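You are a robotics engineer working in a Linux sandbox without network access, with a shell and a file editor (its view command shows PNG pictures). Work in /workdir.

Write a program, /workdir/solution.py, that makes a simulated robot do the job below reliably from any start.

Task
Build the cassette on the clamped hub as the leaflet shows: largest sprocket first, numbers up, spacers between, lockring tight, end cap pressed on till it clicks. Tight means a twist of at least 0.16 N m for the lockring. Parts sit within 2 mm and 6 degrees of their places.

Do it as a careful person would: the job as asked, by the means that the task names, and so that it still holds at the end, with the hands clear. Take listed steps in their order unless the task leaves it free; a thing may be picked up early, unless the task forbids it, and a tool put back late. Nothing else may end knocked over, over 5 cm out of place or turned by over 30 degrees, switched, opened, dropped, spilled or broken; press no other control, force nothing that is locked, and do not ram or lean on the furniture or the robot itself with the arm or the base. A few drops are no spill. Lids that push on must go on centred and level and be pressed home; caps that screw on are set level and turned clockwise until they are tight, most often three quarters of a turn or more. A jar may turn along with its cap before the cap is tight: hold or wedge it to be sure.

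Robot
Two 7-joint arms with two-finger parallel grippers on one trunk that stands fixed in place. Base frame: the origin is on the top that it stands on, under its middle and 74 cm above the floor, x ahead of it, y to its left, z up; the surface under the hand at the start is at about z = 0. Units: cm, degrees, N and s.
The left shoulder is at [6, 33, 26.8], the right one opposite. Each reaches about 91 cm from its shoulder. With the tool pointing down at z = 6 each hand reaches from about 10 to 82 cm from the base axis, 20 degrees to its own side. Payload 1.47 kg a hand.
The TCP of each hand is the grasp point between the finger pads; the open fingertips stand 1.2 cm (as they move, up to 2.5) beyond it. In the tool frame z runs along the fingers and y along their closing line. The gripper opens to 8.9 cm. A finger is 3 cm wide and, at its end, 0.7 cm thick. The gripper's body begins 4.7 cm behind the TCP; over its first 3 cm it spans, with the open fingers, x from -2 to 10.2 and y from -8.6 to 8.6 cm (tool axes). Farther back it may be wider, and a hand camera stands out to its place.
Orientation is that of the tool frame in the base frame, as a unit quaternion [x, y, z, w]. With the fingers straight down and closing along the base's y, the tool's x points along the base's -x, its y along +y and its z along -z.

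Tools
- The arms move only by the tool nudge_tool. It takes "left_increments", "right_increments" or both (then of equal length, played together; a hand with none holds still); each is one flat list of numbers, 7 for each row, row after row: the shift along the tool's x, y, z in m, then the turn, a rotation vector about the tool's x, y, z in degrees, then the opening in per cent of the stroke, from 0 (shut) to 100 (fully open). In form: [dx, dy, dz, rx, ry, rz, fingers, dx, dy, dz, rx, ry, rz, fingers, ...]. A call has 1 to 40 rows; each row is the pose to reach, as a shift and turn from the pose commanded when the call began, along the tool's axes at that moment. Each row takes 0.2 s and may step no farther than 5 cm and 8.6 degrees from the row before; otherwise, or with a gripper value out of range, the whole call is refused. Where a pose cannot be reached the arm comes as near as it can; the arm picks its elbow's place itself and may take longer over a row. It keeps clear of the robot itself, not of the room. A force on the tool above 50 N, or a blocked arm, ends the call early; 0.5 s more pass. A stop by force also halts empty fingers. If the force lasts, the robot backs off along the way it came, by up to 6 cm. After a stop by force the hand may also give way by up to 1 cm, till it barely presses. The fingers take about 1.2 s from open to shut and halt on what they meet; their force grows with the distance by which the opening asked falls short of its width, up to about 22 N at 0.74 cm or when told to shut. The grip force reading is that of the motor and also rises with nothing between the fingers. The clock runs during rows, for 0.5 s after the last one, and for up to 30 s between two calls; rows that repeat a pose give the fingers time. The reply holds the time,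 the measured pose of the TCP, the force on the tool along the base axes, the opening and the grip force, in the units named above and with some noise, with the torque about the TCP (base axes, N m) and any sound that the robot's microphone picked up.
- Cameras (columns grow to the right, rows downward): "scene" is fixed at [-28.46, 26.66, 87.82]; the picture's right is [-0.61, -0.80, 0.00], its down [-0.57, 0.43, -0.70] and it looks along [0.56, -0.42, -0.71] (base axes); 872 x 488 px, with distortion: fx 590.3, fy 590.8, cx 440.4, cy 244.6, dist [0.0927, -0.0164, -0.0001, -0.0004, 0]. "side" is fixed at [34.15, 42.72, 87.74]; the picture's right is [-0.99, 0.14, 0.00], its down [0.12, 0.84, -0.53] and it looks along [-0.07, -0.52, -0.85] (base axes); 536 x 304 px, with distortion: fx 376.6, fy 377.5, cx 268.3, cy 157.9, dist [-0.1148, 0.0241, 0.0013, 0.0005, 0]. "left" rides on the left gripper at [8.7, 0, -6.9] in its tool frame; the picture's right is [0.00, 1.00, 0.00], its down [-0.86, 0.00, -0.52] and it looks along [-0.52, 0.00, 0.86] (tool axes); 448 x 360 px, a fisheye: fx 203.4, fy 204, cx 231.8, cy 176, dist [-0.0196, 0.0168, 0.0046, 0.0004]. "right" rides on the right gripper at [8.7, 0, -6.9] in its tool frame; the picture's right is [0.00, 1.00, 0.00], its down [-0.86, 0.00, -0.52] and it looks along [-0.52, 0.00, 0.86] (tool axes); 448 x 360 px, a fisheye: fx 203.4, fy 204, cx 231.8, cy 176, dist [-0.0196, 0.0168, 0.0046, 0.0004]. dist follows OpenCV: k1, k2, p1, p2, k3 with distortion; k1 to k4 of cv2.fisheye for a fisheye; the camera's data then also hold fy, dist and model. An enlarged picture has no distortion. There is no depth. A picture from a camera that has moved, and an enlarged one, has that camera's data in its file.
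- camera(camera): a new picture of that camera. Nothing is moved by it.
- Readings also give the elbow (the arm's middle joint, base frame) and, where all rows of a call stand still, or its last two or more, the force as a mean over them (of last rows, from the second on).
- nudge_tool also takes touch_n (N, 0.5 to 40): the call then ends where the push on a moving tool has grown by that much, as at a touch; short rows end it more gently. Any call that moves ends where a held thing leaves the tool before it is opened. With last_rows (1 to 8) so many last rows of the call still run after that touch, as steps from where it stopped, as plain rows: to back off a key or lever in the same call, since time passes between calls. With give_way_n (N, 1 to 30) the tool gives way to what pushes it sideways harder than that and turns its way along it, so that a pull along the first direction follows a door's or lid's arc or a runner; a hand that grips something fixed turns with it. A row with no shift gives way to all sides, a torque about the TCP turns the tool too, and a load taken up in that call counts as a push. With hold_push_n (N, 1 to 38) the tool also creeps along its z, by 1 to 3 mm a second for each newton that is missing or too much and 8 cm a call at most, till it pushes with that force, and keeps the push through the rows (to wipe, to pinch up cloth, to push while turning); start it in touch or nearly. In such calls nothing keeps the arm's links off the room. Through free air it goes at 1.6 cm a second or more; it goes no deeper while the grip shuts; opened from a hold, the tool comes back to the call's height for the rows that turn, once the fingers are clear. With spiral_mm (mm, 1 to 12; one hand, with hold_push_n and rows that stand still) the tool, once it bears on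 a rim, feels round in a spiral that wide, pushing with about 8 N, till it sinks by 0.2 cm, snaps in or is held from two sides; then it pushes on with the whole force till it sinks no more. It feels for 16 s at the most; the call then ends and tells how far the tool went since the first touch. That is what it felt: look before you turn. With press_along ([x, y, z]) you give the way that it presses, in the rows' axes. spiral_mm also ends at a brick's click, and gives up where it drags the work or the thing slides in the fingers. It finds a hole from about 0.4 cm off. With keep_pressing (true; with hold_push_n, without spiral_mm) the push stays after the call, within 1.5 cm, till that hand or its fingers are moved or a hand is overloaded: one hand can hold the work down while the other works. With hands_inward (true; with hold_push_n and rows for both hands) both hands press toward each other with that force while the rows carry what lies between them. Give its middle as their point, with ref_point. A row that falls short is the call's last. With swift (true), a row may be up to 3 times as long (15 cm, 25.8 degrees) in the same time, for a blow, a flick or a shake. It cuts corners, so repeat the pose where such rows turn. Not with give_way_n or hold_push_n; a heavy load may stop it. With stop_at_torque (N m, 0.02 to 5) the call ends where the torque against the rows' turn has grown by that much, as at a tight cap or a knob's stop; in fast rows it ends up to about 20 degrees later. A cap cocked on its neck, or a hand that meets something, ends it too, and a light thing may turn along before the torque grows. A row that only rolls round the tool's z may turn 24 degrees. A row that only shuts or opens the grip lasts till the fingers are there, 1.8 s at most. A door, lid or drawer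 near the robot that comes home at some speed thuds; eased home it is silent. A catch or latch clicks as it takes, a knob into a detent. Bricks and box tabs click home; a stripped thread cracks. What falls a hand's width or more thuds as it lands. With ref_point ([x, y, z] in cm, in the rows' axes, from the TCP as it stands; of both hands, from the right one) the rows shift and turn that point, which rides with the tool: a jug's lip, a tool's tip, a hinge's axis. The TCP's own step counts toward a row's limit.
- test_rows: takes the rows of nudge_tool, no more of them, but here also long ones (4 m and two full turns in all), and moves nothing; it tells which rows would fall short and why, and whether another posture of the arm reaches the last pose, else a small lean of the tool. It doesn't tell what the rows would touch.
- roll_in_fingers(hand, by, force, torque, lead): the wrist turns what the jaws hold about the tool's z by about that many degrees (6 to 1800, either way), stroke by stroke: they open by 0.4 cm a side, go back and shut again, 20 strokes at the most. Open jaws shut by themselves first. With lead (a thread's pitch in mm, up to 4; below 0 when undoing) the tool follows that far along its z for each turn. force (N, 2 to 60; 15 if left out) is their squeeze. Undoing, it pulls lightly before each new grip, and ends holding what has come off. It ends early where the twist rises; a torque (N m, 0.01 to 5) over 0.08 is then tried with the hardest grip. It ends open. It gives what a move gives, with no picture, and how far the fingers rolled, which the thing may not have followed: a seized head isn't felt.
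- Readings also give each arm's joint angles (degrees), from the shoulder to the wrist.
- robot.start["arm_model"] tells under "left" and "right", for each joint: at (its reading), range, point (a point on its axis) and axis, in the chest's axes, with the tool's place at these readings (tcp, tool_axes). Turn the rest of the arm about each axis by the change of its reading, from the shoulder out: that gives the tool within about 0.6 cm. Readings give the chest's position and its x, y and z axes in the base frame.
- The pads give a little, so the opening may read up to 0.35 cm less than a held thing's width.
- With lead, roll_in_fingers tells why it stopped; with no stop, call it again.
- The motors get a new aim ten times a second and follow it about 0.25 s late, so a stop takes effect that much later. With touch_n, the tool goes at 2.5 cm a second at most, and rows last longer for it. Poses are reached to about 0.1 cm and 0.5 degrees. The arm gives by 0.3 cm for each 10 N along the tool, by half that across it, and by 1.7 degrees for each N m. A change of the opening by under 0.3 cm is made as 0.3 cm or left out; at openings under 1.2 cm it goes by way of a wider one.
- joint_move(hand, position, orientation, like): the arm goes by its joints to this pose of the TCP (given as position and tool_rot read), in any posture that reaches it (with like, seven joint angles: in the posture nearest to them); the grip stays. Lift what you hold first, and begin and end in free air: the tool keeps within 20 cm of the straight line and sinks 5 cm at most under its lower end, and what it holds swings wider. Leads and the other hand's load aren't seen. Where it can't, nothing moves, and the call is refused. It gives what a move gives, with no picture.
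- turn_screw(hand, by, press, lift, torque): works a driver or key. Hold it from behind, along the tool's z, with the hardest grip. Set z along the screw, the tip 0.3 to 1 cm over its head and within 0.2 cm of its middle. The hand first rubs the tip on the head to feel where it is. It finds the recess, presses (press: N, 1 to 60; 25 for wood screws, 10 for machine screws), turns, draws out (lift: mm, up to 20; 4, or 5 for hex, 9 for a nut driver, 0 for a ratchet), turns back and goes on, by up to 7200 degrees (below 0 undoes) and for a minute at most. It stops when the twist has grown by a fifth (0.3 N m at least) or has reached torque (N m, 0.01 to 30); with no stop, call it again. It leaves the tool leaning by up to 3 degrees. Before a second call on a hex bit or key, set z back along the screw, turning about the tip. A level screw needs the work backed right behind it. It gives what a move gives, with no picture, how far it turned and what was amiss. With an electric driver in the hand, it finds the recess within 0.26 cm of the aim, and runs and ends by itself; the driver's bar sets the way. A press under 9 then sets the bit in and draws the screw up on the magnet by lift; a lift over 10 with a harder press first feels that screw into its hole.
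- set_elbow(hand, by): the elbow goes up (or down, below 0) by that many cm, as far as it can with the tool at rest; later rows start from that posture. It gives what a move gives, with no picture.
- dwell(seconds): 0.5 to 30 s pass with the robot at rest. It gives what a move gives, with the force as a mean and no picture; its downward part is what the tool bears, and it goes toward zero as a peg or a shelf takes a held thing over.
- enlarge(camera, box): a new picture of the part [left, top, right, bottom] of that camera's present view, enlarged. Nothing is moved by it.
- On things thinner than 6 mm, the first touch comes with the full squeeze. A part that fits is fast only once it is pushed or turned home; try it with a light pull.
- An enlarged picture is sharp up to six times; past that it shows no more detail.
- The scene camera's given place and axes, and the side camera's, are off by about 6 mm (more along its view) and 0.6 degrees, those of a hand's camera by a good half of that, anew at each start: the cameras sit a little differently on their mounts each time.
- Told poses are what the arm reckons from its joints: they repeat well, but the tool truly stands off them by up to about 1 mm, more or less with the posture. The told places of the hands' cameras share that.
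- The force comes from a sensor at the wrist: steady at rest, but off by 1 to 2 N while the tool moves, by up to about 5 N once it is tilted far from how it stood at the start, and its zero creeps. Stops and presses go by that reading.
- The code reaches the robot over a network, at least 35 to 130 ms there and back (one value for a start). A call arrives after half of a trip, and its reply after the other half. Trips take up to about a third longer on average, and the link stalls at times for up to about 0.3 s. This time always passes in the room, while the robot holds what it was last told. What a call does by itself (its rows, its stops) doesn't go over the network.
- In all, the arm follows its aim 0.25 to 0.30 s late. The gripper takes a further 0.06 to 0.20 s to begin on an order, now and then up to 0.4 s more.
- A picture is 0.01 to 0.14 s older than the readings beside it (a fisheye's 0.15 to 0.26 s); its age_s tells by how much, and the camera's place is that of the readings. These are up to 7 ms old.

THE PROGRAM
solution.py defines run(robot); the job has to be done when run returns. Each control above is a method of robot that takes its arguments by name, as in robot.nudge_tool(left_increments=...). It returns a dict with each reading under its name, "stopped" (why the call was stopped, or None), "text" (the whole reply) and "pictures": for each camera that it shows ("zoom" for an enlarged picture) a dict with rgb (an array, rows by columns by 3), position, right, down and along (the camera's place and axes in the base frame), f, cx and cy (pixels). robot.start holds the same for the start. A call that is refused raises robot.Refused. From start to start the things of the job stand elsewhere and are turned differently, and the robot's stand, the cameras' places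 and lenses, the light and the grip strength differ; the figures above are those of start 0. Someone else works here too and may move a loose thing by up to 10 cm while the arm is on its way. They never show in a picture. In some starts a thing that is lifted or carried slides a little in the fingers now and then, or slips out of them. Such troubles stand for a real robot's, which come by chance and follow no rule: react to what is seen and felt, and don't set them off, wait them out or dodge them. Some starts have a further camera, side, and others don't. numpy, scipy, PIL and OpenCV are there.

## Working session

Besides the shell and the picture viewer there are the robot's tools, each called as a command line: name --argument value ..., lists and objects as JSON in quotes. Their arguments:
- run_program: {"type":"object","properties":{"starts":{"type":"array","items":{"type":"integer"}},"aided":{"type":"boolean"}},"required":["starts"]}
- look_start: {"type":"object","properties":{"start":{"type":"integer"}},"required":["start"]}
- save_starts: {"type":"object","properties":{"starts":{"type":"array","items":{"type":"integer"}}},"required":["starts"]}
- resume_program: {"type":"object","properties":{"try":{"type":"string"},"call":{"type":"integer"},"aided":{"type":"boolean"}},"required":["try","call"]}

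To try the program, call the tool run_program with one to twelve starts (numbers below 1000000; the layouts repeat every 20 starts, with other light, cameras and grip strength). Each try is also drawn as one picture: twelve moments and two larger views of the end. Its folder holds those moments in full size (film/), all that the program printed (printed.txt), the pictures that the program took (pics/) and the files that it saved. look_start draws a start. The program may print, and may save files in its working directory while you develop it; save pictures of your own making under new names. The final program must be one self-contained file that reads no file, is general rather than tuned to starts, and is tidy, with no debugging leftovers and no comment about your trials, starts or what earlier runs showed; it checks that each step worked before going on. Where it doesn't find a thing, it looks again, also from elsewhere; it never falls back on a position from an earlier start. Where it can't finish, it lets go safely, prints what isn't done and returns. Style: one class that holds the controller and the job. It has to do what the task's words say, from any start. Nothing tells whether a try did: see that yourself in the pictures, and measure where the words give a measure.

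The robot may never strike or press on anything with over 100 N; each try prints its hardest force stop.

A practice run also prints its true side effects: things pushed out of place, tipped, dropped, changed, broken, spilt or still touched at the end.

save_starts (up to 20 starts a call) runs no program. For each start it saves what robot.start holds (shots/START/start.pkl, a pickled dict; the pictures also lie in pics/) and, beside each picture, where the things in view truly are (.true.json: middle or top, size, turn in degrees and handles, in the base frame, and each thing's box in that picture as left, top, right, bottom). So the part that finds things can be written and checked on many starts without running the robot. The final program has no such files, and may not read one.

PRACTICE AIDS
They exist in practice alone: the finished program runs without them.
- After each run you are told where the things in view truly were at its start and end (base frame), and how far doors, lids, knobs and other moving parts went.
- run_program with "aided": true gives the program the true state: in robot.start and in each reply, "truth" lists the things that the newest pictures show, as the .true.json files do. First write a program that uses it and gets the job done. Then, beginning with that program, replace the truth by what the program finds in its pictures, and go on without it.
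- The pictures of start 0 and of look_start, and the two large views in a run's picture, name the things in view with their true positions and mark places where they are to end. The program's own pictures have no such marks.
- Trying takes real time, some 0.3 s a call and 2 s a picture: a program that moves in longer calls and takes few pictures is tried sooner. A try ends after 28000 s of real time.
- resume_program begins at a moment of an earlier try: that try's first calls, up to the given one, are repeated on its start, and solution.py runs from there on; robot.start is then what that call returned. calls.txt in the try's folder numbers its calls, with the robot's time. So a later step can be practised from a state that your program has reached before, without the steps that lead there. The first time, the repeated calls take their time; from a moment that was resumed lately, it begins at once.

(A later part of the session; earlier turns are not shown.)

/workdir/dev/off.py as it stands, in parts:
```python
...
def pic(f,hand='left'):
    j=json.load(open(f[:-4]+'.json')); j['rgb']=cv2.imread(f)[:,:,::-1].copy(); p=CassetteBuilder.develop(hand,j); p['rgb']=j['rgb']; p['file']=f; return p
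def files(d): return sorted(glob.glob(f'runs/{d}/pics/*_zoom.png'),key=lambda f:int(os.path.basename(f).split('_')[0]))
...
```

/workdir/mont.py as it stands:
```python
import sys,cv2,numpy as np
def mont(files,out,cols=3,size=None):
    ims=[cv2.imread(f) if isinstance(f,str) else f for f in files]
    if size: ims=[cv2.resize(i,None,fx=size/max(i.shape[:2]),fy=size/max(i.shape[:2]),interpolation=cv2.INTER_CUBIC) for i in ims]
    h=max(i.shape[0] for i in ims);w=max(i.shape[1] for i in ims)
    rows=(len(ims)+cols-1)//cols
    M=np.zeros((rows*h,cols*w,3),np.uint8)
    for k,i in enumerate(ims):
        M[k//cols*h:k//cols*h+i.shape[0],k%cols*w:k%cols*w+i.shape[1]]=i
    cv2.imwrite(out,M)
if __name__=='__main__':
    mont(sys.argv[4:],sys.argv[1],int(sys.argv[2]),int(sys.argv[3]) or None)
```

run_program --starts '[244,245,246,247,248,249,250,251,252,253,254,255]' --aided true

```text
start 244: the program ran to its end; ended at 240 s after 216 calls; force stops 0; side effects: none; picture: runs/044_start244/film.png
truly, at the start (base frame, cm): spoke guard middle [47.5, -8.3, 7.7], turned -91.0 degrees; shiny thirty-two-tooth sprocket middle [45.1, 41.0, 7.3], turned -90.0 degrees; sprocket spacer middle [25.8, 27.0, 2.7], turned -84.0 degrees; shiny twenty-eight-tooth sprocket middle [42.6, -8.2, 6.5], turned -91.0 degrees; sprocket spacer middle [23.6, 5.1, 2.7], turned -86.0 degrees; shiny twenty-five-tooth sprocket middle [35.5, 41.0, 5.9], turned -90.0 degrees; sprocket spacer middle [32.2, 27.7, 2.7], turned -84.0 degrees; shiny twenty-two-tooth sprocket middle [40.2, 41.0, 5.3], turned -90.0 degrees; sprocket spacer middle [30.0, 5.6, 2.7], turned -86.0 degrees; shiny twenty-tooth sprocket middle [33.0, -8.1, 4.9], turned -91.0 degrees; sprocket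 spacer middle [38.5, 28.4, 2.7], turned -84.0 degrees; shiny eighteen-tooth sprocket middle [30.6, 41.0, 4.5], turned -90.0 degrees; sprocket spacer middle [36.4, 6.0, 2.7], turned -86.0 degrees; shiny sixteen-tooth sprocket middle [37.7, -8.1, 4.1], turned -91.0 degrees; sprocket spacer middle [44.9, 29.0, 2.7], turned -84.0 degrees; shiny fourteen-tooth sprocket middle [25.8, 41.0, 3.7], turned -90.0 degrees
truly, at the end (base frame, cm): spoke guard middle [43.9, -8.1, 8.7], turned -88.0 degrees; shiny thirty-two-tooth sprocket middle [47.5, 38.8, 2.2], turned -105.0 degrees; sprocket spacer middle [25.8, 27.0, 2.7], turned -84.0 degrees; shiny twenty-eight-tooth sprocket middle [42.2, -8.2, 6.5], turned -91.0 degrees; sprocket spacer middle [24.3, 6.0, 2.4], turned -82.0 degrees; shiny twenty-five-tooth sprocket middle [35.2, 41.0, 5.9], turned -90.0 degrees; sprocket spacer middle [32.2, 27.7, 2.7], turned -84.0 degrees; shiny twenty-two-tooth sprocket middle [39.9, 41.1, 5.3], turned -90.0 degrees; sprocket spacer middle [30.0, 5.7, 2.7], turned -86.0 degrees; shiny twenty-tooth sprocket middle [33.0, -8.1, 4.9], turned -91.0 degrees; sprocket spacer middle [38.5, 28.4, 2.7], turned -84.0 degrees; shiny eighteen-tooth sprocket middle [30.4, 41.2, 4.5], turned -90.0 degrees; sprocket spacer middle [36.4, 6.2, 2.7], turned -86.0 degrees; shiny sixteen-tooth sprocket middle [37.7, -8.1, 4.1], turned -91.0 degrees; sprocket spacer middle [44.9, 29.0, 2.7], turned -84.0 degrees; shiny fourteen-tooth sprocket middle [25.6, 41.2, 3.7], turned -90.0 degrees

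start 245: the program ran to its end; ended at 252 s after 222 calls; force stops 0; side effects: none; picture: runs/044_start245/film.png
truly, at the start (base frame, cm): spoke guard middle [38.1, -33.1, 7.7], turned -95.0 degrees; shiny thirty-two-tooth sprocket middle [42.3, 14.5, 7.3], turned -90.0 degrees; sprocket spacer middle [20.7, 3.8, 2.7], turned -90.0 degrees; shiny twenty-eight-tooth sprocket middle [33.3, -32.8, 6.5], turned -95.0 degrees; sprocket spacer middle [19.5, -20.6, 2.7], turned -90.0 degrees; shiny twenty-five-tooth sprocket middle [32.7, 14.5, 5.9], turned -90.0 degrees; sprocket spacer middle [27.1, 3.8, 2.7], turned -90.0 degrees; shiny twenty-two-tooth sprocket middle [37.4, 14.5, 5.3], turned -90.0 degrees; sprocket spacer middle [25.9, -20.6, 2.7], turned -90.0 degrees; shiny twenty-tooth sprocket middle [23.7, -32.0, 4.9], turned -95.0 degrees; sprocket spacer middle [33.5, 3.8, 2.7], turned -90.0 degrees; shiny eighteen-tooth sprocket middle [27.8, 14.5, 4.5], turned -90.0 degrees; sprocket spacer middle [32.3, -20.7, 2.7], turned -90.0 degrees; shiny sixteen-tooth sprocket middle [28.4, -32.4, 4.1], turned -95.0 degrees; sprocket spacer middle [39.9, 3.8, 2.7], turned -90.0 degrees; shiny fourteen-tooth sprocket middle [23.0, 14.5, 3.7], turned -90.0 degrees
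truly, at the end (base frame, cm): spoke guard middle [42.8, -33.3, 1.6], turned -77.0 degrees; shiny thirty-two-tooth sprocket middle [42.1, 14.3, 7.3], turned -90.0 degrees; sprocket spacer middle [20.7, 3.8, 2.7], turned -90.0 degrees; shiny twenty-eight-tooth sprocket middle [33.3, -32.8, 6.5], turned -95.0 degrees; sprocket spacer middle [19.5, -20.7, 2.7], turned -90.0 degrees; shiny twenty-five-tooth sprocket middle [32.7, 14.5, 5.9], turned -90.0 degrees; sprocket spacer middle [27.8, 4.7, 2.5], turned -86.0 degrees; shiny twenty-two-tooth sprocket middle [37.4, 14.5, 5.3], turned -90.0 degrees; sprocket spacer middle [25.9, -19.9, 2.5], turned -77.0 degrees; shiny twenty-tooth sprocket middle [23.7, -32.0, 4.9], turned -95.0 degrees; sprocket spacer middle [33.5, 3.8, 2.7], turned -90.0 degrees; shiny eighteen-tooth sprocket middle [27.8, 14.5, 4.5], turned -90.0 degrees; sprocket spacer middle [32.3, -20.7, 2.7], turned -90.0 degrees; shiny sixteen-tooth sprocket middle [28.5, -32.4, 4.1], turned -95.0 degrees; sprocket spacer middle [39.9, 3.8, 2.7], turned -90.0 degrees; shiny fourteen-tooth sprocket middle [23.0, 14.5, 3.7], turned -90.0 degrees

start 246: the program ran to its end; ended at 347 s after 298 calls; force stops 0; side effects: none; picture: runs/044_start246/film.png
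truly, at the start (base frame, cm): spoke guard middle [42.9, -8.4, 7.7], turned -90.0 degrees; shiny thirty-two-tooth sprocket middle [44.2, 39.5, 7.3], turned -93.0 degrees; sprocket spacer middle [24.9, 27.9, 2.7], turned -95.0 degrees; shiny twenty-eight-tooth sprocket middle [38.0, -8.4, 6.5], turned -90.0 degrees; sprocket spacer middle [23.1, 6.3, 2.7], turned -92.0 degrees; shiny twenty-five-tooth sprocket middle [34.5, 40.1, 5.9], turned -93.0 degrees; sprocket spacer middle [31.2, 27.3, 2.7], turned -95.0 degrees; shiny twenty-two-tooth sprocket middle [39.3, 39.8, 5.3], turned -93.0 degrees; sprocket spacer middle [29.5, 6.1, 2.7], turned -92.0 degrees; shiny twenty-tooth sprocket middle [28.4, -8.4, 4.9], turned -90.0 degrees; sprocket spacer middle [37.6, 26.7, 2.7], turned -95.0 degrees; shiny eighteen-tooth sprocket middle [29.7, 40.4, 4.5], turned -93.0 degrees; sprocket spacer middle [35.9, 5.9, 2.7], turned -92.0 degrees; shiny sixteen-tooth sprocket middle [33.1, -8.4, 4.1], turned -90.0 degrees; sprocket spacer middle [44.0, 26.1, 2.7], turned -95.0 degrees; shiny fourteen-tooth sprocket middle [24.9, 40.7, 3.7], turned -93.0 degrees
truly, at the end (base frame, cm): spoke guard middle [35.8, 16.0, 10.4], turned -159.0 degrees; shiny thirty-two-tooth sprocket middle [35.8, 16.0, 10.9], turned -50.0 degrees; sprocket spacer middle [24.1, 32.7, 0.1], turned 171.0 degrees; shiny twenty-eight-tooth sprocket middle [33.9, -8.7, 6.4], turned -95.0 degrees; sprocket spacer middle [18.2, 4.8, 0.1], turned -64.0 degrees; shiny twenty-five-tooth sprocket middle [34.3, 40.3, 4.4], turned -92.0 degrees; sprocket spacer middle [31.2, 27.3, 2.7], turned -95.0 degrees; shiny twenty-two-tooth sprocket middle [39.3, 39.8, 5.3], turned -93.0 degrees; sprocket spacer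 middle [29.5, 6.1, 2.7], turned -92.0 degrees; shiny twenty-tooth sprocket middle [28.2, -8.2, 4.9], turned -90.0 degrees; sprocket spacer middle [37.6, 26.7, 2.7], turned -95.0 degrees; shiny eighteen-tooth sprocket middle [29.5, 40.4, 4.5], turned -93.0 degrees; sprocket spacer middle [35.9, 5.9, 2.7], turned -92.0 degrees; shiny sixteen-tooth sprocket middle [32.9, -8.4, 4.1], turned -90.0 degrees; sprocket spacer middle [44.0, 26.1, 2.7], turned -95.0 degrees; shiny fourteen-tooth sprocket middle [24.8, 40.7, 3.7], turned -93.0 degrees

start 247: the program ran to its end; ended at 258 s after 222 calls; force stops 0; side effects: none; picture: runs/044_start247/film.png
truly, at the start (base frame, cm): spoke guard middle [41.8, -8.0, 7.7], turned -93.0 degrees; shiny thirty-two-tooth sprocket middle [42.8, 39.6, 7.3], turned -91.0 degrees; sprocket spacer middle [25.7, 28.8, 2.7], turned -90.0 degrees; shiny twenty-eight-tooth sprocket middle [37.0, -7.7, 6.5], turned -93.0 degrees; sprocket spacer middle [23.2, 5.9, 2.7], turned -90.0 degrees; shiny twenty-five-tooth sprocket middle [33.1, 39.9, 5.9], turned -91.0 degrees; sprocket spacer middle [32.1, 28.8, 2.7], turned -90.0 degrees; shiny twenty-two-tooth sprocket middle [37.9, 39.8, 5.3], turned -91.0 degrees; sprocket spacer middle [29.6, 6.0, 2.7], turned -90.0 degrees; shiny twenty-tooth sprocket middle [27.3, -7.3, 4.9], turned -93.0 degrees; sprocket spacer middle [38.5, 28.8, 2.7], turned -90.0 degrees; shiny eighteen-tooth sprocket middle [28.3, 40.0, 4.5], turned -91.0 degrees; sprocket spacer middle [36.0, 6.0, 2.7], turned -90.0 degrees; shiny sixteen-tooth sprocket middle [32.1, -7.5, 4.1], turned -93.0 degrees; sprocket spacer middle [44.9, 28.8, 2.7], turned -90.0 degrees; shiny fourteen-tooth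 sprocket middle [23.5, 40.1, 3.7], turned -91.0 degrees
truly, at the end (base frame, cm): spoke guard middle [43.9, -9.4, 2.3], turned -93.0 degrees; shiny thirty-two-tooth sprocket middle [47.5, 39.0, 1.5], turned -96.0 degrees; sprocket spacer middle [25.7, 28.8, 2.7], turned -90.0 degrees; shiny twenty-eight-tooth sprocket middle [36.6, -7.7, 6.5], turned -93.0 degrees; sprocket spacer middle [20.0, 7.9, 0.7], turned -67.0 degrees; shiny twenty-five-tooth sprocket middle [33.1, 39.9, 5.9], turned -91.0 degrees; sprocket spacer middle [32.1, 28.8, 2.7], turned -90.0 degrees; shiny twenty-two-tooth sprocket middle [37.9, 39.8, 5.3], turned -91.0 degrees; sprocket spacer middle [30.3, 6.4, 2.5], turned -82.0 degrees; shiny twenty-tooth sprocket middle [27.3, -7.3, 4.9], turned -93.0 degrees; sprocket spacer middle [38.5, 28.8, 2.7], turned -90.0 degrees; shiny eighteen-tooth sprocket middle [28.3, 40.0, 4.5], turned -91.0 degrees; sprocket spacer middle [36.0, 6.0, 2.7], turned -90.0 degrees; shiny sixteen-tooth sprocket middle [32.1, -7.5, 4.1], turned -93.0 degrees; sprocket spacer middle [44.9, 28.8, 2.7], turned -90.0 degrees; shiny fourteen-tooth sprocket middle [23.5, 40.1, 3.7], turned -91.0 degrees

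start 248: the program ran to its end; ended at 208 s after 190 calls; force stops 0; side effects: none; picture: runs/044_start248/film.png
truly, at the start (base frame, cm): spoke guard middle [35.4, -23.1, 7.7], turned -89.0 degrees; shiny thirty-two-tooth sprocket middle [35.2, 25.9, 7.3], turned -86.0 degrees; sprocket spacer middle [16.0, 13.8, 2.7], turned -94.0 degrees; shiny twenty-eight-tooth sprocket middle [30.5, -23.2, 6.5], turned -89.0 degrees; sprocket spacer middle [17.1, -8.8, 2.7], turned -94.0 degrees; shiny twenty-five-tooth sprocket middle [25.6, 25.2, 5.9], turned -86.0 degrees; sprocket spacer middle [22.4, 13.3, 2.7], turned -94.0 degrees; shiny twenty-two-tooth sprocket middle [30.3, 25.6, 5.3], turned -86.0 degrees; sprocket spacer middle [23.5, -9.3, 2.7], turned -94.0 degrees; shiny twenty-tooth sprocket middle [20.9, -23.4, 4.9], turned -89.0 degrees; sprocket spacer middle [28.8, 12.9, 2.7], turned -94.0 degrees; shiny eighteen-tooth sprocket middle [20.7, 24.8, 4.5], turned -86.0 degrees; sprocket spacer middle [29.9, -9.8, 2.7], turned -94.0 degrees; shiny sixteen-tooth sprocket middle [25.6, -23.3, 4.1], turned -89.0 degrees; sprocket spacer middle [35.2, 12.5, 2.7], turned -94.0 degrees; shiny fourteen-tooth sprocket middle [15.9, 24.4, 3.7], turned -86.0 degrees
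truly, at the end (base frame, cm): spoke guard middle [37.4, -29.5, 7.7], turned -110.0 degrees; shiny thirty-two-tooth sprocket middle [36.9, 23.3, 2.3], turned -86.0 degrees; sprocket spacer middle [16.0, 13.8, 2.7], turned -94.0 degrees; shiny twenty-eight-tooth sprocket middle [33.1, -28.4, 6.5], turned -110.0 degrees; sprocket spacer middle [17.2, -8.0, 2.5], turned -107.0 degrees; shiny twenty-five-tooth sprocket middle [25.6, 25.2, 5.9], turned -86.0 degrees; sprocket spacer middle [22.4, 13.3, 2.7], turned -94.0 degrees; shiny twenty-two-tooth sprocket middle [30.1, 25.5, 5.3], turned -86.0 degrees; sprocket spacer middle [23.5, -9.3, 2.7], turned -94.0 degrees; shiny twenty-tooth sprocket middle [24.0, -25.2, 4.9], turned -110.0 degrees; sprocket spacer middle [28.8, 12.9, 2.7], turned -94.0 degrees; shiny eighteen-tooth sprocket middle [20.7, 24.8, 4.5], turned -86.0 degrees; sprocket spacer middle [29.9, -9.8, 2.7], turned -94.0 degrees; shiny sixteen-tooth sprocket middle [28.5, -26.7, 4.1], turned -110.0 degrees; sprocket spacer middle [35.2, 12.5, 2.7], turned -94.0 degrees; shiny fourteen-tooth sprocket middle [15.9, 24.4, 3.7], turned -86.0 degrees

start 249: the program ran to its end; ended at 242 s after 221 calls; force stops 0; side effects: none; picture: runs/044_start249/film.png
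truly, at the start (base frame, cm): spoke guard middle [41.2, -13.6, 7.7], turned -91.0 degrees; shiny thirty-two-tooth sprocket middle [43.1, 35.3, 7.3], turned -92.0 degrees; sprocket spacer middle [15.2, 25.5, 2.7], turned -91.0 degrees; shiny twenty-eight-tooth sprocket middle [36.3, -13.5, 6.5], turned -91.0 degrees; sprocket spacer middle [20.1, -1.4, 2.7], turned -92.0 degrees; shiny twenty-five-tooth sprocket middle [33.5, 35.6, 5.9], turned -92.0 degrees; sprocket spacer middle [21.6, 25.3, 2.7], turned -91.0 degrees; shiny twenty-two-tooth sprocket middle [38.3, 35.4, 5.3], turned -92.0 degrees; sprocket spacer middle [26.5, -1.6, 2.7], turned -92.0 degrees; shiny twenty-tooth sprocket middle [26.7, -13.2, 4.9], turned -91.0 degrees; sprocket spacer middle [28.0, 25.2, 2.7], turned -91.0 degrees; shiny eighteen-tooth sprocket middle [28.6, 35.7, 4.5], turned -92.0 degrees; sprocket spacer middle [32.9, -1.9, 2.7], turned -92.0 degrees; shiny sixteen-tooth sprocket middle [31.4, -13.3, 4.1], turned -91.0 degrees; sprocket spacer middle [34.4, 25.0, 2.7], turned -91.0 degrees; shiny fourteen-tooth sprocket middle [23.8, 35.9, 3.7], turned -92.0 degrees
truly, at the end (base frame, cm): spoke guard middle [37.7, -14.2, 8.6], turned -91.0 degrees; shiny thirty-two-tooth sprocket middle [42.7, 34.7, 4.7], turned -96.0 degrees; sprocket spacer middle [15.2, 25.5, 2.7], turned -91.0 degrees; shiny twenty-eight-tooth sprocket middle [36.0, -13.5, 6.5], turned -91.0 degrees; sprocket spacer middle [21.9, -1.7, 2.3], turned -97.0 degrees; shiny twenty-five-tooth sprocket middle [33.3, 35.7, 5.9], turned -92.0 degrees; sprocket spacer middle [21.6, 25.3, 2.7], turned -91.0 degrees; shiny twenty-two-tooth sprocket middle [37.9, 35.6, 5.3], turned -92.0 degrees; sprocket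 spacer middle [26.5, -1.6, 2.7], turned -92.0 degrees; shiny twenty-tooth sprocket middle [26.7, -13.2, 4.9], turned -91.0 degrees; sprocket spacer middle [28.0, 25.2, 2.7], turned -91.0 degrees; shiny eighteen-tooth sprocket middle [28.5, 35.9, 4.5], turned -92.0 degrees; sprocket spacer middle [31.2, 3.1, 0.1], turned 137.0 degrees; shiny sixteen-tooth sprocket middle [31.4, -13.3, 4.1], turned -91.0 degrees; sprocket spacer middle [34.4, 25.0, 2.7], turned -91.0 degrees; shiny fourteen-tooth sprocket middle [23.7, 35.7, 3.7], turned -91.0 degrees

start 250: the program ran to its end; ended at 266 s after 227 calls; force stops 0; side effects: none; picture: runs/044_start250/film.png
truly, at the start (base frame, cm): spoke guard middle [47.2, -20.2, 7.7], turned -90.0 degrees; shiny thirty-two-tooth sprocket middle [39.7, 29.9, 7.3], turned -88.0 degrees; sprocket spacer middle [15.3, 17.6, 2.7], turned -87.0 degrees; shiny twenty-eight-tooth sprocket middle [42.4, -20.2, 6.5], turned -90.0 degrees; sprocket spacer middle [22.6, -7.2, 2.7], turned -82.0 degrees; shiny twenty-five-tooth sprocket middle [30.1, 29.6, 5.9], turned -88.0 degrees; sprocket spacer middle [21.6, 18.0, 2.7], turned -87.0 degrees; shiny twenty-two-tooth sprocket middle [34.9, 29.7, 5.3], turned -88.0 degrees; sprocket spacer middle [29.0, -6.3, 2.7], turned -82.0 degrees; shiny twenty-tooth sprocket middle [32.7, -20.1, 4.9], turned -90.0 degrees; sprocket spacer middle [28.0, 18.3, 2.7], turned -87.0 degrees; shiny eighteen-tooth sprocket middle [25.2, 29.4, 4.5], turned -88.0 degrees; sprocket spacer middle [35.3, -5.5, 2.7], turned -82.0 degrees; shiny sixteen-tooth sprocket middle [37.5, -20.2, 4.1], turned -90.0 degrees; sprocket spacer middle [34.4, 18.6, 2.7], turned -87.0 degrees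; shiny fourteen-tooth sprocket middle [20.4, 29.3, 3.7], turned -88.0 degrees
truly, at the end (base frame, cm): spoke guard middle [63.9, -22.9, 0.3], turned 125.0 degrees; shiny thirty-two-tooth sprocket middle [41.6, 20.2, 1.8], turned -109.0 degrees; sprocket spacer middle [15.2, 17.6, 2.7], turned -87.0 degrees; shiny twenty-eight-tooth sprocket middle [42.4, -20.2, 6.5], turned -90.0 degrees; sprocket spacer middle [20.4, -11.0, 0.7], turned -13.0 degrees; shiny twenty-five-tooth sprocket middle [30.1, 29.6, 5.9], turned -88.0 degrees; sprocket spacer middle [21.6, 18.0, 2.7], turned -87.0 degrees; shiny twenty-two-tooth sprocket middle [34.6, 29.7, 5.3], turned -88.0 degrees; sprocket spacer middle [30.7, -5.8, 2.3], turned -68.0 degrees; shiny twenty-tooth sprocket middle [32.7, -20.1, 4.9], turned -90.0 degrees; sprocket spacer middle [28.0, 18.3, 2.7], turned -87.0 degrees; shiny eighteen-tooth sprocket middle [25.2, 29.5, 4.5], turned -88.0 degrees; sprocket spacer middle [35.3, -5.5, 2.7], turned -82.0 degrees; shiny sixteen-tooth sprocket middle [37.5, -20.2, 4.1], turned -90.0 degrees; sprocket spacer middle [35.2, 18.4, 2.5], turned -83.0 degrees; shiny fourteen-tooth sprocket middle [20.3, 29.1, 3.7], turned -88.0 degrees

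start 251: the program ran to its end; ended at 254 s after 218 calls; force stops 0; side effects: none; picture: runs/044_start251/film.png
truly, at the start (base frame, cm): spoke guard middle [49.8, -19.9, 7.7], turned -93.0 degrees; shiny thirty-two-tooth sprocket middle [45.1, 30.0, 7.3], turned -87.0 degrees; sprocket spacer middle [26.6, 17.6, 2.7], turned -92.0 degrees; shiny twenty-eight-tooth sprocket middle [45.0, -19.7, 6.5], turned -93.0 degrees; sprocket spacer middle [26.8, -5.6, 2.7], turned -88.0 degrees; shiny twenty-five-tooth sprocket middle [35.5, 29.5, 5.9], turned -87.0 degrees; sprocket spacer middle [33.0, 17.5, 2.7], turned -92.0 degrees; shiny twenty-two-tooth sprocket middle [40.3, 29.7, 5.3], turned -87.0 degrees; sprocket spacer middle [33.2, -5.4, 2.7], turned -88.0 degrees; shiny twenty-tooth sprocket middle [35.3, -19.1, 4.9], turned -93.0 degrees; sprocket spacer middle [39.4, 17.3, 2.7], turned -92.0 degrees; shiny eighteen-tooth sprocket middle [30.6, 29.2, 4.5], turned -87.0 degrees; sprocket spacer middle [39.6, -5.2, 2.7], turned -88.0 degrees; shiny sixteen-tooth sprocket middle [40.1, -19.4, 4.1], turned -93.0 degrees; sprocket spacer middle [45.8, 17.1, 2.7], turned -92.0 degrees; shiny fourteen-tooth sprocket middle [25.8, 29.0, 3.7], turned -87.0 degrees
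truly, at the end (base frame, cm): spoke guard middle [46.2, -19.7, 8.7], turned -93.0 degrees; shiny thirty-two-tooth sprocket middle [41.4, 29.6, 7.8], turned -91.0 degrees; sprocket spacer middle [26.6, 17.6, 2.7], turned -92.0 degrees; shiny twenty-eight-tooth sprocket middle [44.6, -19.6, 6.5], turned -93.0 degrees; sprocket spacer middle [29.8, -2.5, 0.9], turned 5.0 degrees; shiny twenty-five-tooth sprocket middle [35.3, 29.6, 5.9], turned -87.0 degrees; sprocket spacer middle [33.0, 17.5, 2.7], turned -92.0 degrees; shiny twenty-two-tooth sprocket middle [39.9, 29.7, 5.3], turned -87.0 degrees; sprocket spacer middle [31.5, -6.6, 2.3], turned -107.0 degrees; shiny twenty-tooth sprocket middle [35.3, -19.1, 4.9], turned -93.0 degrees; sprocket spacer middle [39.4, 17.3, 2.7], turned -92.0 degrees; shiny eighteen-tooth sprocket middle [30.5, 29.4, 4.5], turned -87.0 degrees; sprocket spacer middle [39.7, -5.3, 2.7], turned -88.0 degrees; shiny sixteen-tooth sprocket middle [40.1, -19.4, 4.1], turned -93.0 degrees; sprocket spacer middle [45.8, 17.1, 2.7], turned -92.0 degrees; shiny fourteen-tooth sprocket middle [25.7, 29.1, 3.7], turned -87.0 degrees

start 252: the program ran to its end; ended at 352 s after 297 calls; force stops 0; side effects: none; picture: runs/044_start252/film.png
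truly, at the start (base frame, cm): spoke guard middle [45.1, -29.0, 7.7], turned -90.0 degrees; shiny thirty-two-tooth sprocket middle [45.1, 21.0, 7.3], turned -90.0 degrees; sprocket spacer middle [20.9, 6.5, 2.7], turned -88.0 degrees; shiny twenty-eight-tooth sprocket middle [40.3, -29.0, 6.5], turned -90.0 degrees; sprocket spacer middle [20.8, -12.8, 2.7], turned -101.0 degrees; shiny twenty-five-tooth sprocket middle [35.5, 21.0, 5.9], turned -90.0 degrees; sprocket spacer middle [27.2, 6.7, 2.7], turned -88.0 degrees; shiny twenty-two-tooth sprocket middle [40.2, 21.0, 5.3], turned -90.0 degrees; sprocket spacer middle [27.1, -14.0, 2.7], turned -101.0 degrees; shiny twenty-tooth sprocket middle [30.6, -29.0, 4.9], turned -90.0 degrees; sprocket spacer middle [33.6, 6.9, 2.7], turned -88.0 degrees; shiny eighteen-tooth sprocket middle [30.6, 21.0, 4.5], turned -90.0 degrees; sprocket spacer middle [33.4, -15.2, 2.7], turned -101.0 degrees; shiny sixteen-tooth sprocket middle [35.4, -29.0, 4.1], turned -90.0 degrees; sprocket spacer middle [40.0, 7.0, 2.7], turned -88.0 degrees; shiny fourteen-tooth sprocket middle [25.8, 21.0, 3.7], turned -90.0 degrees
truly, at the end (base frame, cm): spoke guard middle [35.8, -4.0, 10.4], turned 179.0 degrees; shiny thirty-two-tooth sprocket middle [35.8, -4.0, 10.9], turned -10.0 degrees; sprocket spacer middle [21.3, 7.4, 2.5], turned -79.0 degrees; shiny twenty-eight-tooth sprocket middle [47.0, -29.3, 2.1], turned -100.0 degrees; sprocket spacer middle [21.5, -12.7, 2.5], turned -97.0 degrees; shiny twenty-five-tooth sprocket middle [35.2, 21.6, 4.5], turned -81.0 degrees; sprocket spacer middle [27.3, 6.6, 2.7], turned -88.0 degrees; shiny twenty-two-tooth sprocket middle [40.2, 21.0, 5.3], turned -90.0 degrees; sprocket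 spacer middle [27.1, -14.1, 2.7], turned -100.0 degrees; shiny twenty-tooth sprocket middle [30.6, -29.0, 4.9], turned -90.0 degrees; sprocket spacer middle [33.7, 6.8, 2.7], turned -88.0 degrees; shiny eighteen-tooth sprocket middle [30.4, 21.0, 4.5], turned -90.0 degrees; sprocket spacer middle [33.4, -15.2, 2.7], turned -100.0 degrees; shiny sixteen-tooth sprocket middle [35.4, -29.0, 4.1], turned -90.0 degrees; sprocket spacer middle [40.1, 7.0, 2.7], turned -88.0 degrees; shiny fourteen-tooth sprocket middle [25.7, 20.8, 3.7], turned -90.0 degrees

start 253: the program ran to its end; ended at 372 s after 309 calls; force stops 0; side effects: none; picture: runs/044_start253/film.png
truly, at the start (base frame, cm): spoke guard middle [36.4, -28.7, 7.7], turned -91.0 degrees; shiny thirty-two-tooth sprocket middle [36.7, 20.4, 7.3], turned -85.0 degrees; sprocket spacer middle [12.9, 8.4, 2.7], turned -91.0 degrees; shiny twenty-eight-tooth sprocket middle [31.5, -28.6, 6.5], turned -91.0 degrees; sprocket spacer middle [17.9, -15.7, 2.7], turned -93.0 degrees; shiny twenty-five-tooth sprocket middle [27.0, 19.6, 5.9], turned -85.0 degrees; sprocket spacer middle [19.3, 8.2, 2.7], turned -91.0 degrees; shiny twenty-two-tooth sprocket middle [31.8, 20.0, 5.3], turned -85.0 degrees; sprocket spacer middle [24.3, -16.1, 2.7], turned -93.0 degrees; shiny twenty-tooth sprocket middle [21.9, -28.4, 4.9], turned -91.0 degrees; sprocket spacer middle [25.7, 8.1, 2.7], turned -91.0 degrees; shiny eighteen-tooth sprocket middle [22.2, 19.2, 4.5], turned -85.0 degrees; sprocket spacer middle [30.7, -16.4, 2.7], turned -93.0 degrees; shiny sixteen-tooth sprocket middle [26.6, -28.5, 4.1], turned -91.0 degrees; sprocket spacer middle [32.1, 8.0, 2.7], turned -91.0 degrees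; shiny fourteen-tooth sprocket middle [17.4, 18.8, 3.7], turned -85.0 degrees
truly, at the end (base frame, cm): spoke guard middle [25.8, -4.0, 10.4], turned -21.0 degrees; shiny thirty-two-tooth sprocket middle [25.8, -4.0, 10.9], turned -10.0 degrees; sprocket spacer middle [12.9, 8.4, 2.7], turned -91.0 degrees; shiny twenty-eight-tooth sprocket middle [37.5, -27.0, 2.3], turned -103.0 degrees; sprocket spacer middle [17.9, -15.8, 2.7], turned -89.0 degrees; shiny twenty-five-tooth sprocket middle [27.1, 18.4, 4.4], turned -86.0 degrees; sprocket spacer middle [19.3, 8.2, 2.7], turned -91.0 degrees; shiny twenty-two-tooth sprocket middle [31.8, 20.0, 5.3], turned -85.0 degrees; sprocket spacer middle [24.3, -16.1, 2.7], turned -93.0 degrees; shiny twenty-tooth sprocket middle [21.9, -28.4, 4.9], turned -91.0 degrees; sprocket spacer middle [25.7, 8.1, 2.7], turned -91.0 degrees; shiny eighteen-tooth sprocket middle [22.0, 19.2, 4.5], turned -85.0 degrees; sprocket spacer middle [30.7, -16.4, 2.7], turned -93.0 degrees; shiny sixteen-tooth sprocket middle [26.6, -28.5, 4.1], turned -91.0 degrees; sprocket spacer middle [32.1, 8.0, 2.7], turned -91.0 degrees; shiny fourteen-tooth sprocket middle [17.4, 18.8, 3.7], turned -85.0 degrees

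start 254: the program ran to its end; ended at 365 s after 301 calls; force stops 0; side effects: none; picture: runs/044_start254/film.png
truly, at the start (base frame, cm): spoke guard middle [48.0, -8.2, 7.7], turned -90.0 degrees; shiny thirty-two-tooth sprocket middle [42.4, 40.8, 7.3], turned -85.0 degrees; sprocket spacer middle [18.8, 26.2, 2.7], turned -84.0 degrees; shiny twenty-eight-tooth sprocket middle [43.1, -8.2, 6.5], turned -90.0 degrees; sprocket spacer middle [22.9, 5.6, 2.7], turned -97.0 degrees; shiny twenty-five-tooth sprocket middle [32.8, 39.8, 5.9], turned -85.0 degrees; sprocket spacer middle [25.2, 26.9, 2.7], turned -84.0 degrees; shiny twenty-two-tooth sprocket middle [37.5, 40.3, 5.3], turned -85.0 degrees; sprocket spacer middle [29.2, 4.8, 2.7], turned -97.0 degrees; shiny twenty-tooth sprocket middle [33.5, -8.2, 4.9], turned -90.0 degrees; sprocket spacer middle [31.5, 27.6, 2.7], turned -84.0 degrees; shiny eighteen-tooth sprocket middle [27.9, 39.4, 4.5], turned -85.0 degrees; sprocket spacer middle [35.6, 4.0, 2.7], turned -97.0 degrees; shiny sixteen-tooth sprocket middle [38.2, -8.2, 4.1], turned -90.0 degrees; sprocket spacer middle [37.9, 28.3, 2.7], turned -84.0 degrees; shiny fourteen-tooth sprocket middle [23.1, 38.9, 3.7], turned -85.0 degrees
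truly, at the end (base frame, cm): spoke guard middle [35.8, 16.0, 10.4], turned 179.0 degrees; shiny thirty-two-tooth sprocket middle [35.8, 16.0, 10.9], turned -10.0 degrees; sprocket spacer middle [18.8, 26.2, 2.7], turned -84.0 degrees; shiny twenty-eight-tooth sprocket middle [44.0, -13.1, 2.3], turned -90.0 degrees; sprocket spacer middle [22.2, 6.7, 2.4], turned -109.0 degrees; shiny twenty-five-tooth sprocket middle [35.8, 40.1, 6.8], turned -84.0 degrees; sprocket spacer middle [25.7, 26.2, 2.5], turned -95.0 degrees; shiny twenty-two-tooth sprocket middle [37.6, 40.3, 5.3], turned -85.0 degrees; sprocket spacer middle [29.2, 4.8, 2.7], turned -97.0 degrees; shiny twenty-tooth sprocket middle [33.3, -8.4, 4.9], turned -90.0 degrees; sprocket spacer middle [31.5, 27.6, 2.7], turned -84.0 degrees; shiny eighteen-tooth sprocket middle [28.0, 39.4, 4.5], turned -85.0 degrees; sprocket spacer middle [35.6, 4.0, 2.7], turned -97.0 degrees; shiny sixteen-tooth sprocket middle [38.0, -8.4, 4.1], turned -90.0 degrees; sprocket spacer middle [37.9, 28.3, 2.7], turned -84.0 degrees; shiny fourteen-tooth sprocket middle [23.2, 38.9, 3.7], turned -85.0 degrees

start 255: the program ran to its end; ended at 234 s after 217 calls; force stops 0; side effects: none; picture: runs/044_start255/film.png
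truly, at the start (base frame, cm): spoke guard middle [43.4, -14.0, 7.7], turned -89.0 degrees; shiny thirty-two-tooth sprocket middle [42.6, 35.6, 7.3], turned -88.0 degrees; sprocket spacer middle [20.4, 21.5, 2.7], turned -85.0 degrees; shiny twenty-eight-tooth sprocket middle [38.5, -14.1, 6.5], turned -89.0 degrees; sprocket spacer middle [22.0, -2.6, 2.7], turned -89.0 degrees; shiny twenty-five-tooth sprocket middle [33.0, 35.3, 5.9], turned -88.0 degrees; sprocket spacer middle [26.8, 22.1, 2.7], turned -85.0 degrees; shiny twenty-two-tooth sprocket middle [37.7, 35.5, 5.3], turned -88.0 degrees; sprocket spacer middle [28.4, -2.4, 2.7], turned -89.0 degrees; shiny twenty-tooth sprocket middle [28.9, -14.3, 4.9], turned -89.0 degrees; sprocket spacer middle [33.2, 22.6, 2.7], turned -85.0 degrees; shiny eighteen-tooth sprocket middle [28.1, 35.2, 4.5], turned -88.0 degrees; sprocket spacer middle [34.8, -2.2, 2.7], turned -89.0 degrees; shiny sixteen-tooth sprocket middle [33.6, -14.2, 4.1], turned -89.0 degrees; sprocket spacer middle [39.6, 23.2, 2.7], turned -85.0 degrees; shiny fourteen-tooth sprocket middle [23.3, 35.0, 3.7], turned -88.0 degrees
truly, at the end (base frame, cm): spoke guard middle [42.9, -13.8, 7.7], turned -89.0 degrees; shiny thirty-two-tooth sprocket middle [44.0, 38.8, 2.3], turned -86.0 degrees; sprocket spacer middle [20.4, 21.5, 2.7], turned -85.0 degrees; shiny twenty-eight-tooth sprocket middle [38.5, -14.1, 6.5], turned -89.0 degrees; sprocket spacer middle [24.6, 1.4, 0.7], turned 14.0 degrees; shiny twenty-five-tooth sprocket middle [32.7, 35.5, 5.9], turned -88.0 degrees; sprocket spacer middle [26.8, 22.1, 2.7], turned -85.0 degrees; shiny twenty-two-tooth sprocket middle [37.4, 35.5, 5.3], turned -88.0 degrees; sprocket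 spacer middle [31.3, -1.8, 2.2], turned -114.0 degrees; shiny twenty-tooth sprocket middle [28.9, -14.3, 4.9], turned -89.0 degrees; sprocket spacer middle [33.2, 22.6, 2.7], turned -85.0 degrees; shiny eighteen-tooth sprocket middle [27.9, 35.3, 4.5], turned -88.0 degrees; sprocket spacer middle [34.8, -2.2, 2.7], turned -89.0 degrees; shiny sixteen-tooth sprocket middle [33.6, -14.2, 4.1], turned -89.0 degrees; sprocket spacer middle [39.6, 23.2, 2.7], turned -85.0 degrees; shiny fourteen-tooth sprocket middle [23.1, 34.9, 3.7], turned -88.0 degrees
```

```bash
cd /workdir; for r in runs/044*; do echo "${r: -3} $(grep -E 'DROP|ERR|VARIANT|LOST' $r/log.txt | sed -E 's/^\[[0-9]+\] //; s/DROP (spacer|[0-9]) \[[^]]*\]/\1/; s/shiny |-tooth sprocket|sprocket //g' | tr -d "'()" | awk '{a[$1]=$0} END{for(k in a) printf "%s; ", a[k]}' | cut -c1-330)"; done
```

```text
244 spacer [spacer, [24.3, 6.0, 2.4], 40]; 0 [spoke guard, [43.9, -8.1, 8.7], 115]; 1 [spoke guard, [43.9, -8.1, 8.7], 115, thirty-two, [47.5, 38.8, 2.2], 177]; VARIANT 3; 
245 spacer [spacer, [27.8, 4.7, 2.5], 41, spacer, [25.9, -19.9, 2.5], 42]; 0 [spoke guard, [42.8, -33.3, 1.6], 12]; 1 [spoke guard, [42.8, -33.3, 1.6], 12]; VARIANT 0; 
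246 spacer [spacer, [24.1, 32.7, 0.1], 180, spacer, [18.2, 4.8, 0.1], 180]; VARIANT 1; 2 [spoke guard, [35.8, 16.0, 10.4], 0, thirty-two, [35.8, 16.0, 10.9], 0, twenty-eight, [33.9, -8.7, 6.4], 134]; 3 [spoke guard, [35.8, 16.0, 10.4], 0, thirty-two, [35.8, 16.0, 10.9], 0, twenty-eight, [33.9, -8.7, 6.4], 134, twenty-five, [34.3, 40
247 spacer [spacer, [20.0, 7.9, 0.7], 17, spacer, [30.3, 6.4, 2.5], 41]; 0 [spoke guard, [43.9, -9.3, 2.3], 2]; 1 [spoke guard, [43.9, -9.4, 2.3], 3, thirty-two, [47.5, 39.0, 1.5], 13]; VARIANT 0; 
248 spacer [spacer, [17.2, -8.0, 2.5], 41]; ERR the plate is not in its slot; 1 [thirty-two, [36.9, 23.3, 2.3], 19]; VARIANT 0; 
249 spacer [spacer, [21.9, -1.7, 2.3], 36, spacer, [31.2, 3.1, 0.1], 0]; 0 [spoke guard, [37.7, -14.2, 8.6], 116]; 1 [spoke guard, [37.7, -14.2, 8.6], 116, thirty-two, [42.7, 34.7, 4.7], 136]; VARIANT 0; 
250 spacer [spacer, [20.4, -11.0, 0.7], 16, spacer, [30.7, -5.8, 2.3], 36]; 0 [spoke guard, [63.9, -22.9, 0.3], 178]; 1 [spoke guard, [63.9, -22.9, 0.3], 178, thirty-two, [41.6, 20.2, 1.8], 165]; VARIANT 2; 
251 spacer [spacer, [29.8, -2.5, 0.9], 21, spacer, [31.5, -6.6, 2.3], 35]; 0 [spoke guard, [46.2, -19.7, 8.7], 114]; 1 [spoke guard, [46.2, -19.7, 8.7], 114, thirty-two, [41.4, 29.6, 7.8], 123]; VARIANT 3; 
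252 spacer [spacer, [21.3, 7.4, 2.5], 41, spacer, [21.5, -12.7, 2.5], 41]; VARIANT 1; 2 [spoke guard, [35.8, -4.0, 10.4], 0, thirty-two, [35.8, -4.0, 10.9], 0, twenty-eight, [47.0, -29.3, 2.1], 20]; 3 [spoke guard, [35.8, -4.0, 10.4], 0, thirty-two, [35.8, -4.0, 10.9], 0, twenty-eight, [47.0, -29.3, 2.1], 20, twenty-five, [35.2, 21.
253 spacer []; VARIANT 1; 2 [spoke guard, [25.8, -4.0, 10.4], 0, thirty-two, [25.8, -4.0, 10.9], 0, twenty-eight, [37.5, -27.0, 2.3], 0]; 3 [spoke guard, [25.8, -4.0, 10.4], 0, thirty-two, [25.8, -4.0, 10.9], 0, twenty-eight, [37.5, -27.0, 2.3], 0, twenty-five, [27.1, 18.4, 4.4], 24]; 
254 spacer [spacer, [22.2, 6.7, 2.4], 39, spacer, [25.7, 26.2, 2.5], 41]; VARIANT 1; 2 [spoke guard, [35.8, 16.0, 10.4], 0, thirty-two, [35.8, 16.0, 10.9], 0, twenty-eight, [44.0, -13.1, 2.3], 180]; 3 [spoke guard, [35.8, 16.0, 10.4], 0, thirty-two, [35.8, 16.0, 10.9], 0, twenty-eight, [44.0, -13.1, 2.3], 180, twenty-five, [35.8, 40
255 spacer [spacer, [24.6, 1.4, 0.7], 163, spacer, [31.3, -1.8, 2.2], 31]; 0 []; 1 [thirty-two, [44.0, 38.8, 2.3], 12]; VARIANT 3; 
```

```bash
cd /workdir/dev; cat > dd.py <<'P'
from off import *
def load():
    out=[]
    for d in sorted(glob.glob('runs/044_start*')):
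        d=d[5:]; F=files(d)
        for r in pickle.load(open(f'runs/{d}/rec.pkl','rb')):
            r['run']=d; r['F']=[[(F[n],h) for n,h,_,_ in st] for st in r['stations']]; out.append(r)
    return out
NAMES=['spoke guard','thirty-two','twenty-eight','twenty-five']
def target(r):
    if r['tag']=='spacer':
        S=[t for t in r['truth'] if 'spacer' in t['name'] and (t['tilt']>3 or abs(t['centre'][2]-2.7)>.15)] or [t for t in r['truth'] if 'spacer' in t['name']]
        return min(S,key=lambda t:np.linalg.norm(np.array(t['centre'][:2])-r['where'][:2]))
    return next((t for t in r['truth'] if NAMES[r['tag']] in t['name']),None)
P
python3 - <<'P'
from dd import *
R=load(); P=[r for r in R if r['tag']!='spacer']; S=[r for r in R if r['tag']=='spacer']
print(len(P),len(S),[len(r['F']) for r in P], cv2.imread(P[0]['F'][0][0][0]).shape, pic(P[0]['F'][0][0][0])['f'])
F=[P[i]['F'][0][0][0] for i in (0,1,2,4,5,7,8,10,12,16,17,18)]
os.system('python3 mont.py v/a.png 4 480 '+' '.join(F))
P
```

```text
23 24 [3, 3, 3, 3, 3, 3, 3, 3, 3, 3, 3, 3, 3, 3, 3, 3, 3, 3, 3, 3, 3, 3, 3] (448, 448, 3) 371.3
```

```bash
cd /workdir; ./mk.sh; cat mk.sh; wc -l src/*.py solution.py; ls; ls dev
```

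```text
#!/bin/bash
cd /workdir; cat src/p*.py > dev/sol.py; cat dev/sol.py "$@" > solution.py; python3 -m py_compile solution.py
    45 src/p0_head.py
    23 src/p0b_parts.py
    66 src/p1_util.py
    79 src/p1b_shapes.py
    45 src/p2_init.py
   151 src/p3_arm.py
   191 src/p4_move.py
    74 src/p5_pic.py
    87 src/p6_fit.py
   162 src/p7_find.py
   105 src/p8_survey.py
   270 src/p9_plate.py
   199 src/pa_ring.py
    70 src/pb_job.py
  1567 solution.py
  3134 total
__pycache__
dev
emb.sh
last.sh
lg.sh
mk.sh
mont.py
pics
runs
shots
solution.py
src
src_036
src_043
src_old1
start0
tools_dump.py
v
a1.py
a10.py
a2.py
a3.py
a4.py
a5.py
a6.py
a7.py
a8.py
a9.py
cam.py
core1.py
dd.py
e1.py
e2.py
e3.py
ed.py
ex.py
kin0.py
lib0.py
mk_true.py
off.py
sol.py
sp.pkl
state.py
t1.py
t10.py
t11.py
t12.py
t13.py
t14.py
t15.py
t16.py
t17.py
t18.py
t19.py
t2.py
t20.py
t3.py
t4.py
t40.py
t41.py
t42.py
t43.py
t44.py
t5.py
t6.py
t7.py
t8.py
t9.py
true.py
x1.py
x10.py
x11.py
x12.py
x2.py
x3.py
x4.py
x40.py
x41.py
x42.py
x43.py
x44.py
x5.py
x6.py
x7.py
x8.py
x9.py
xh.py
```

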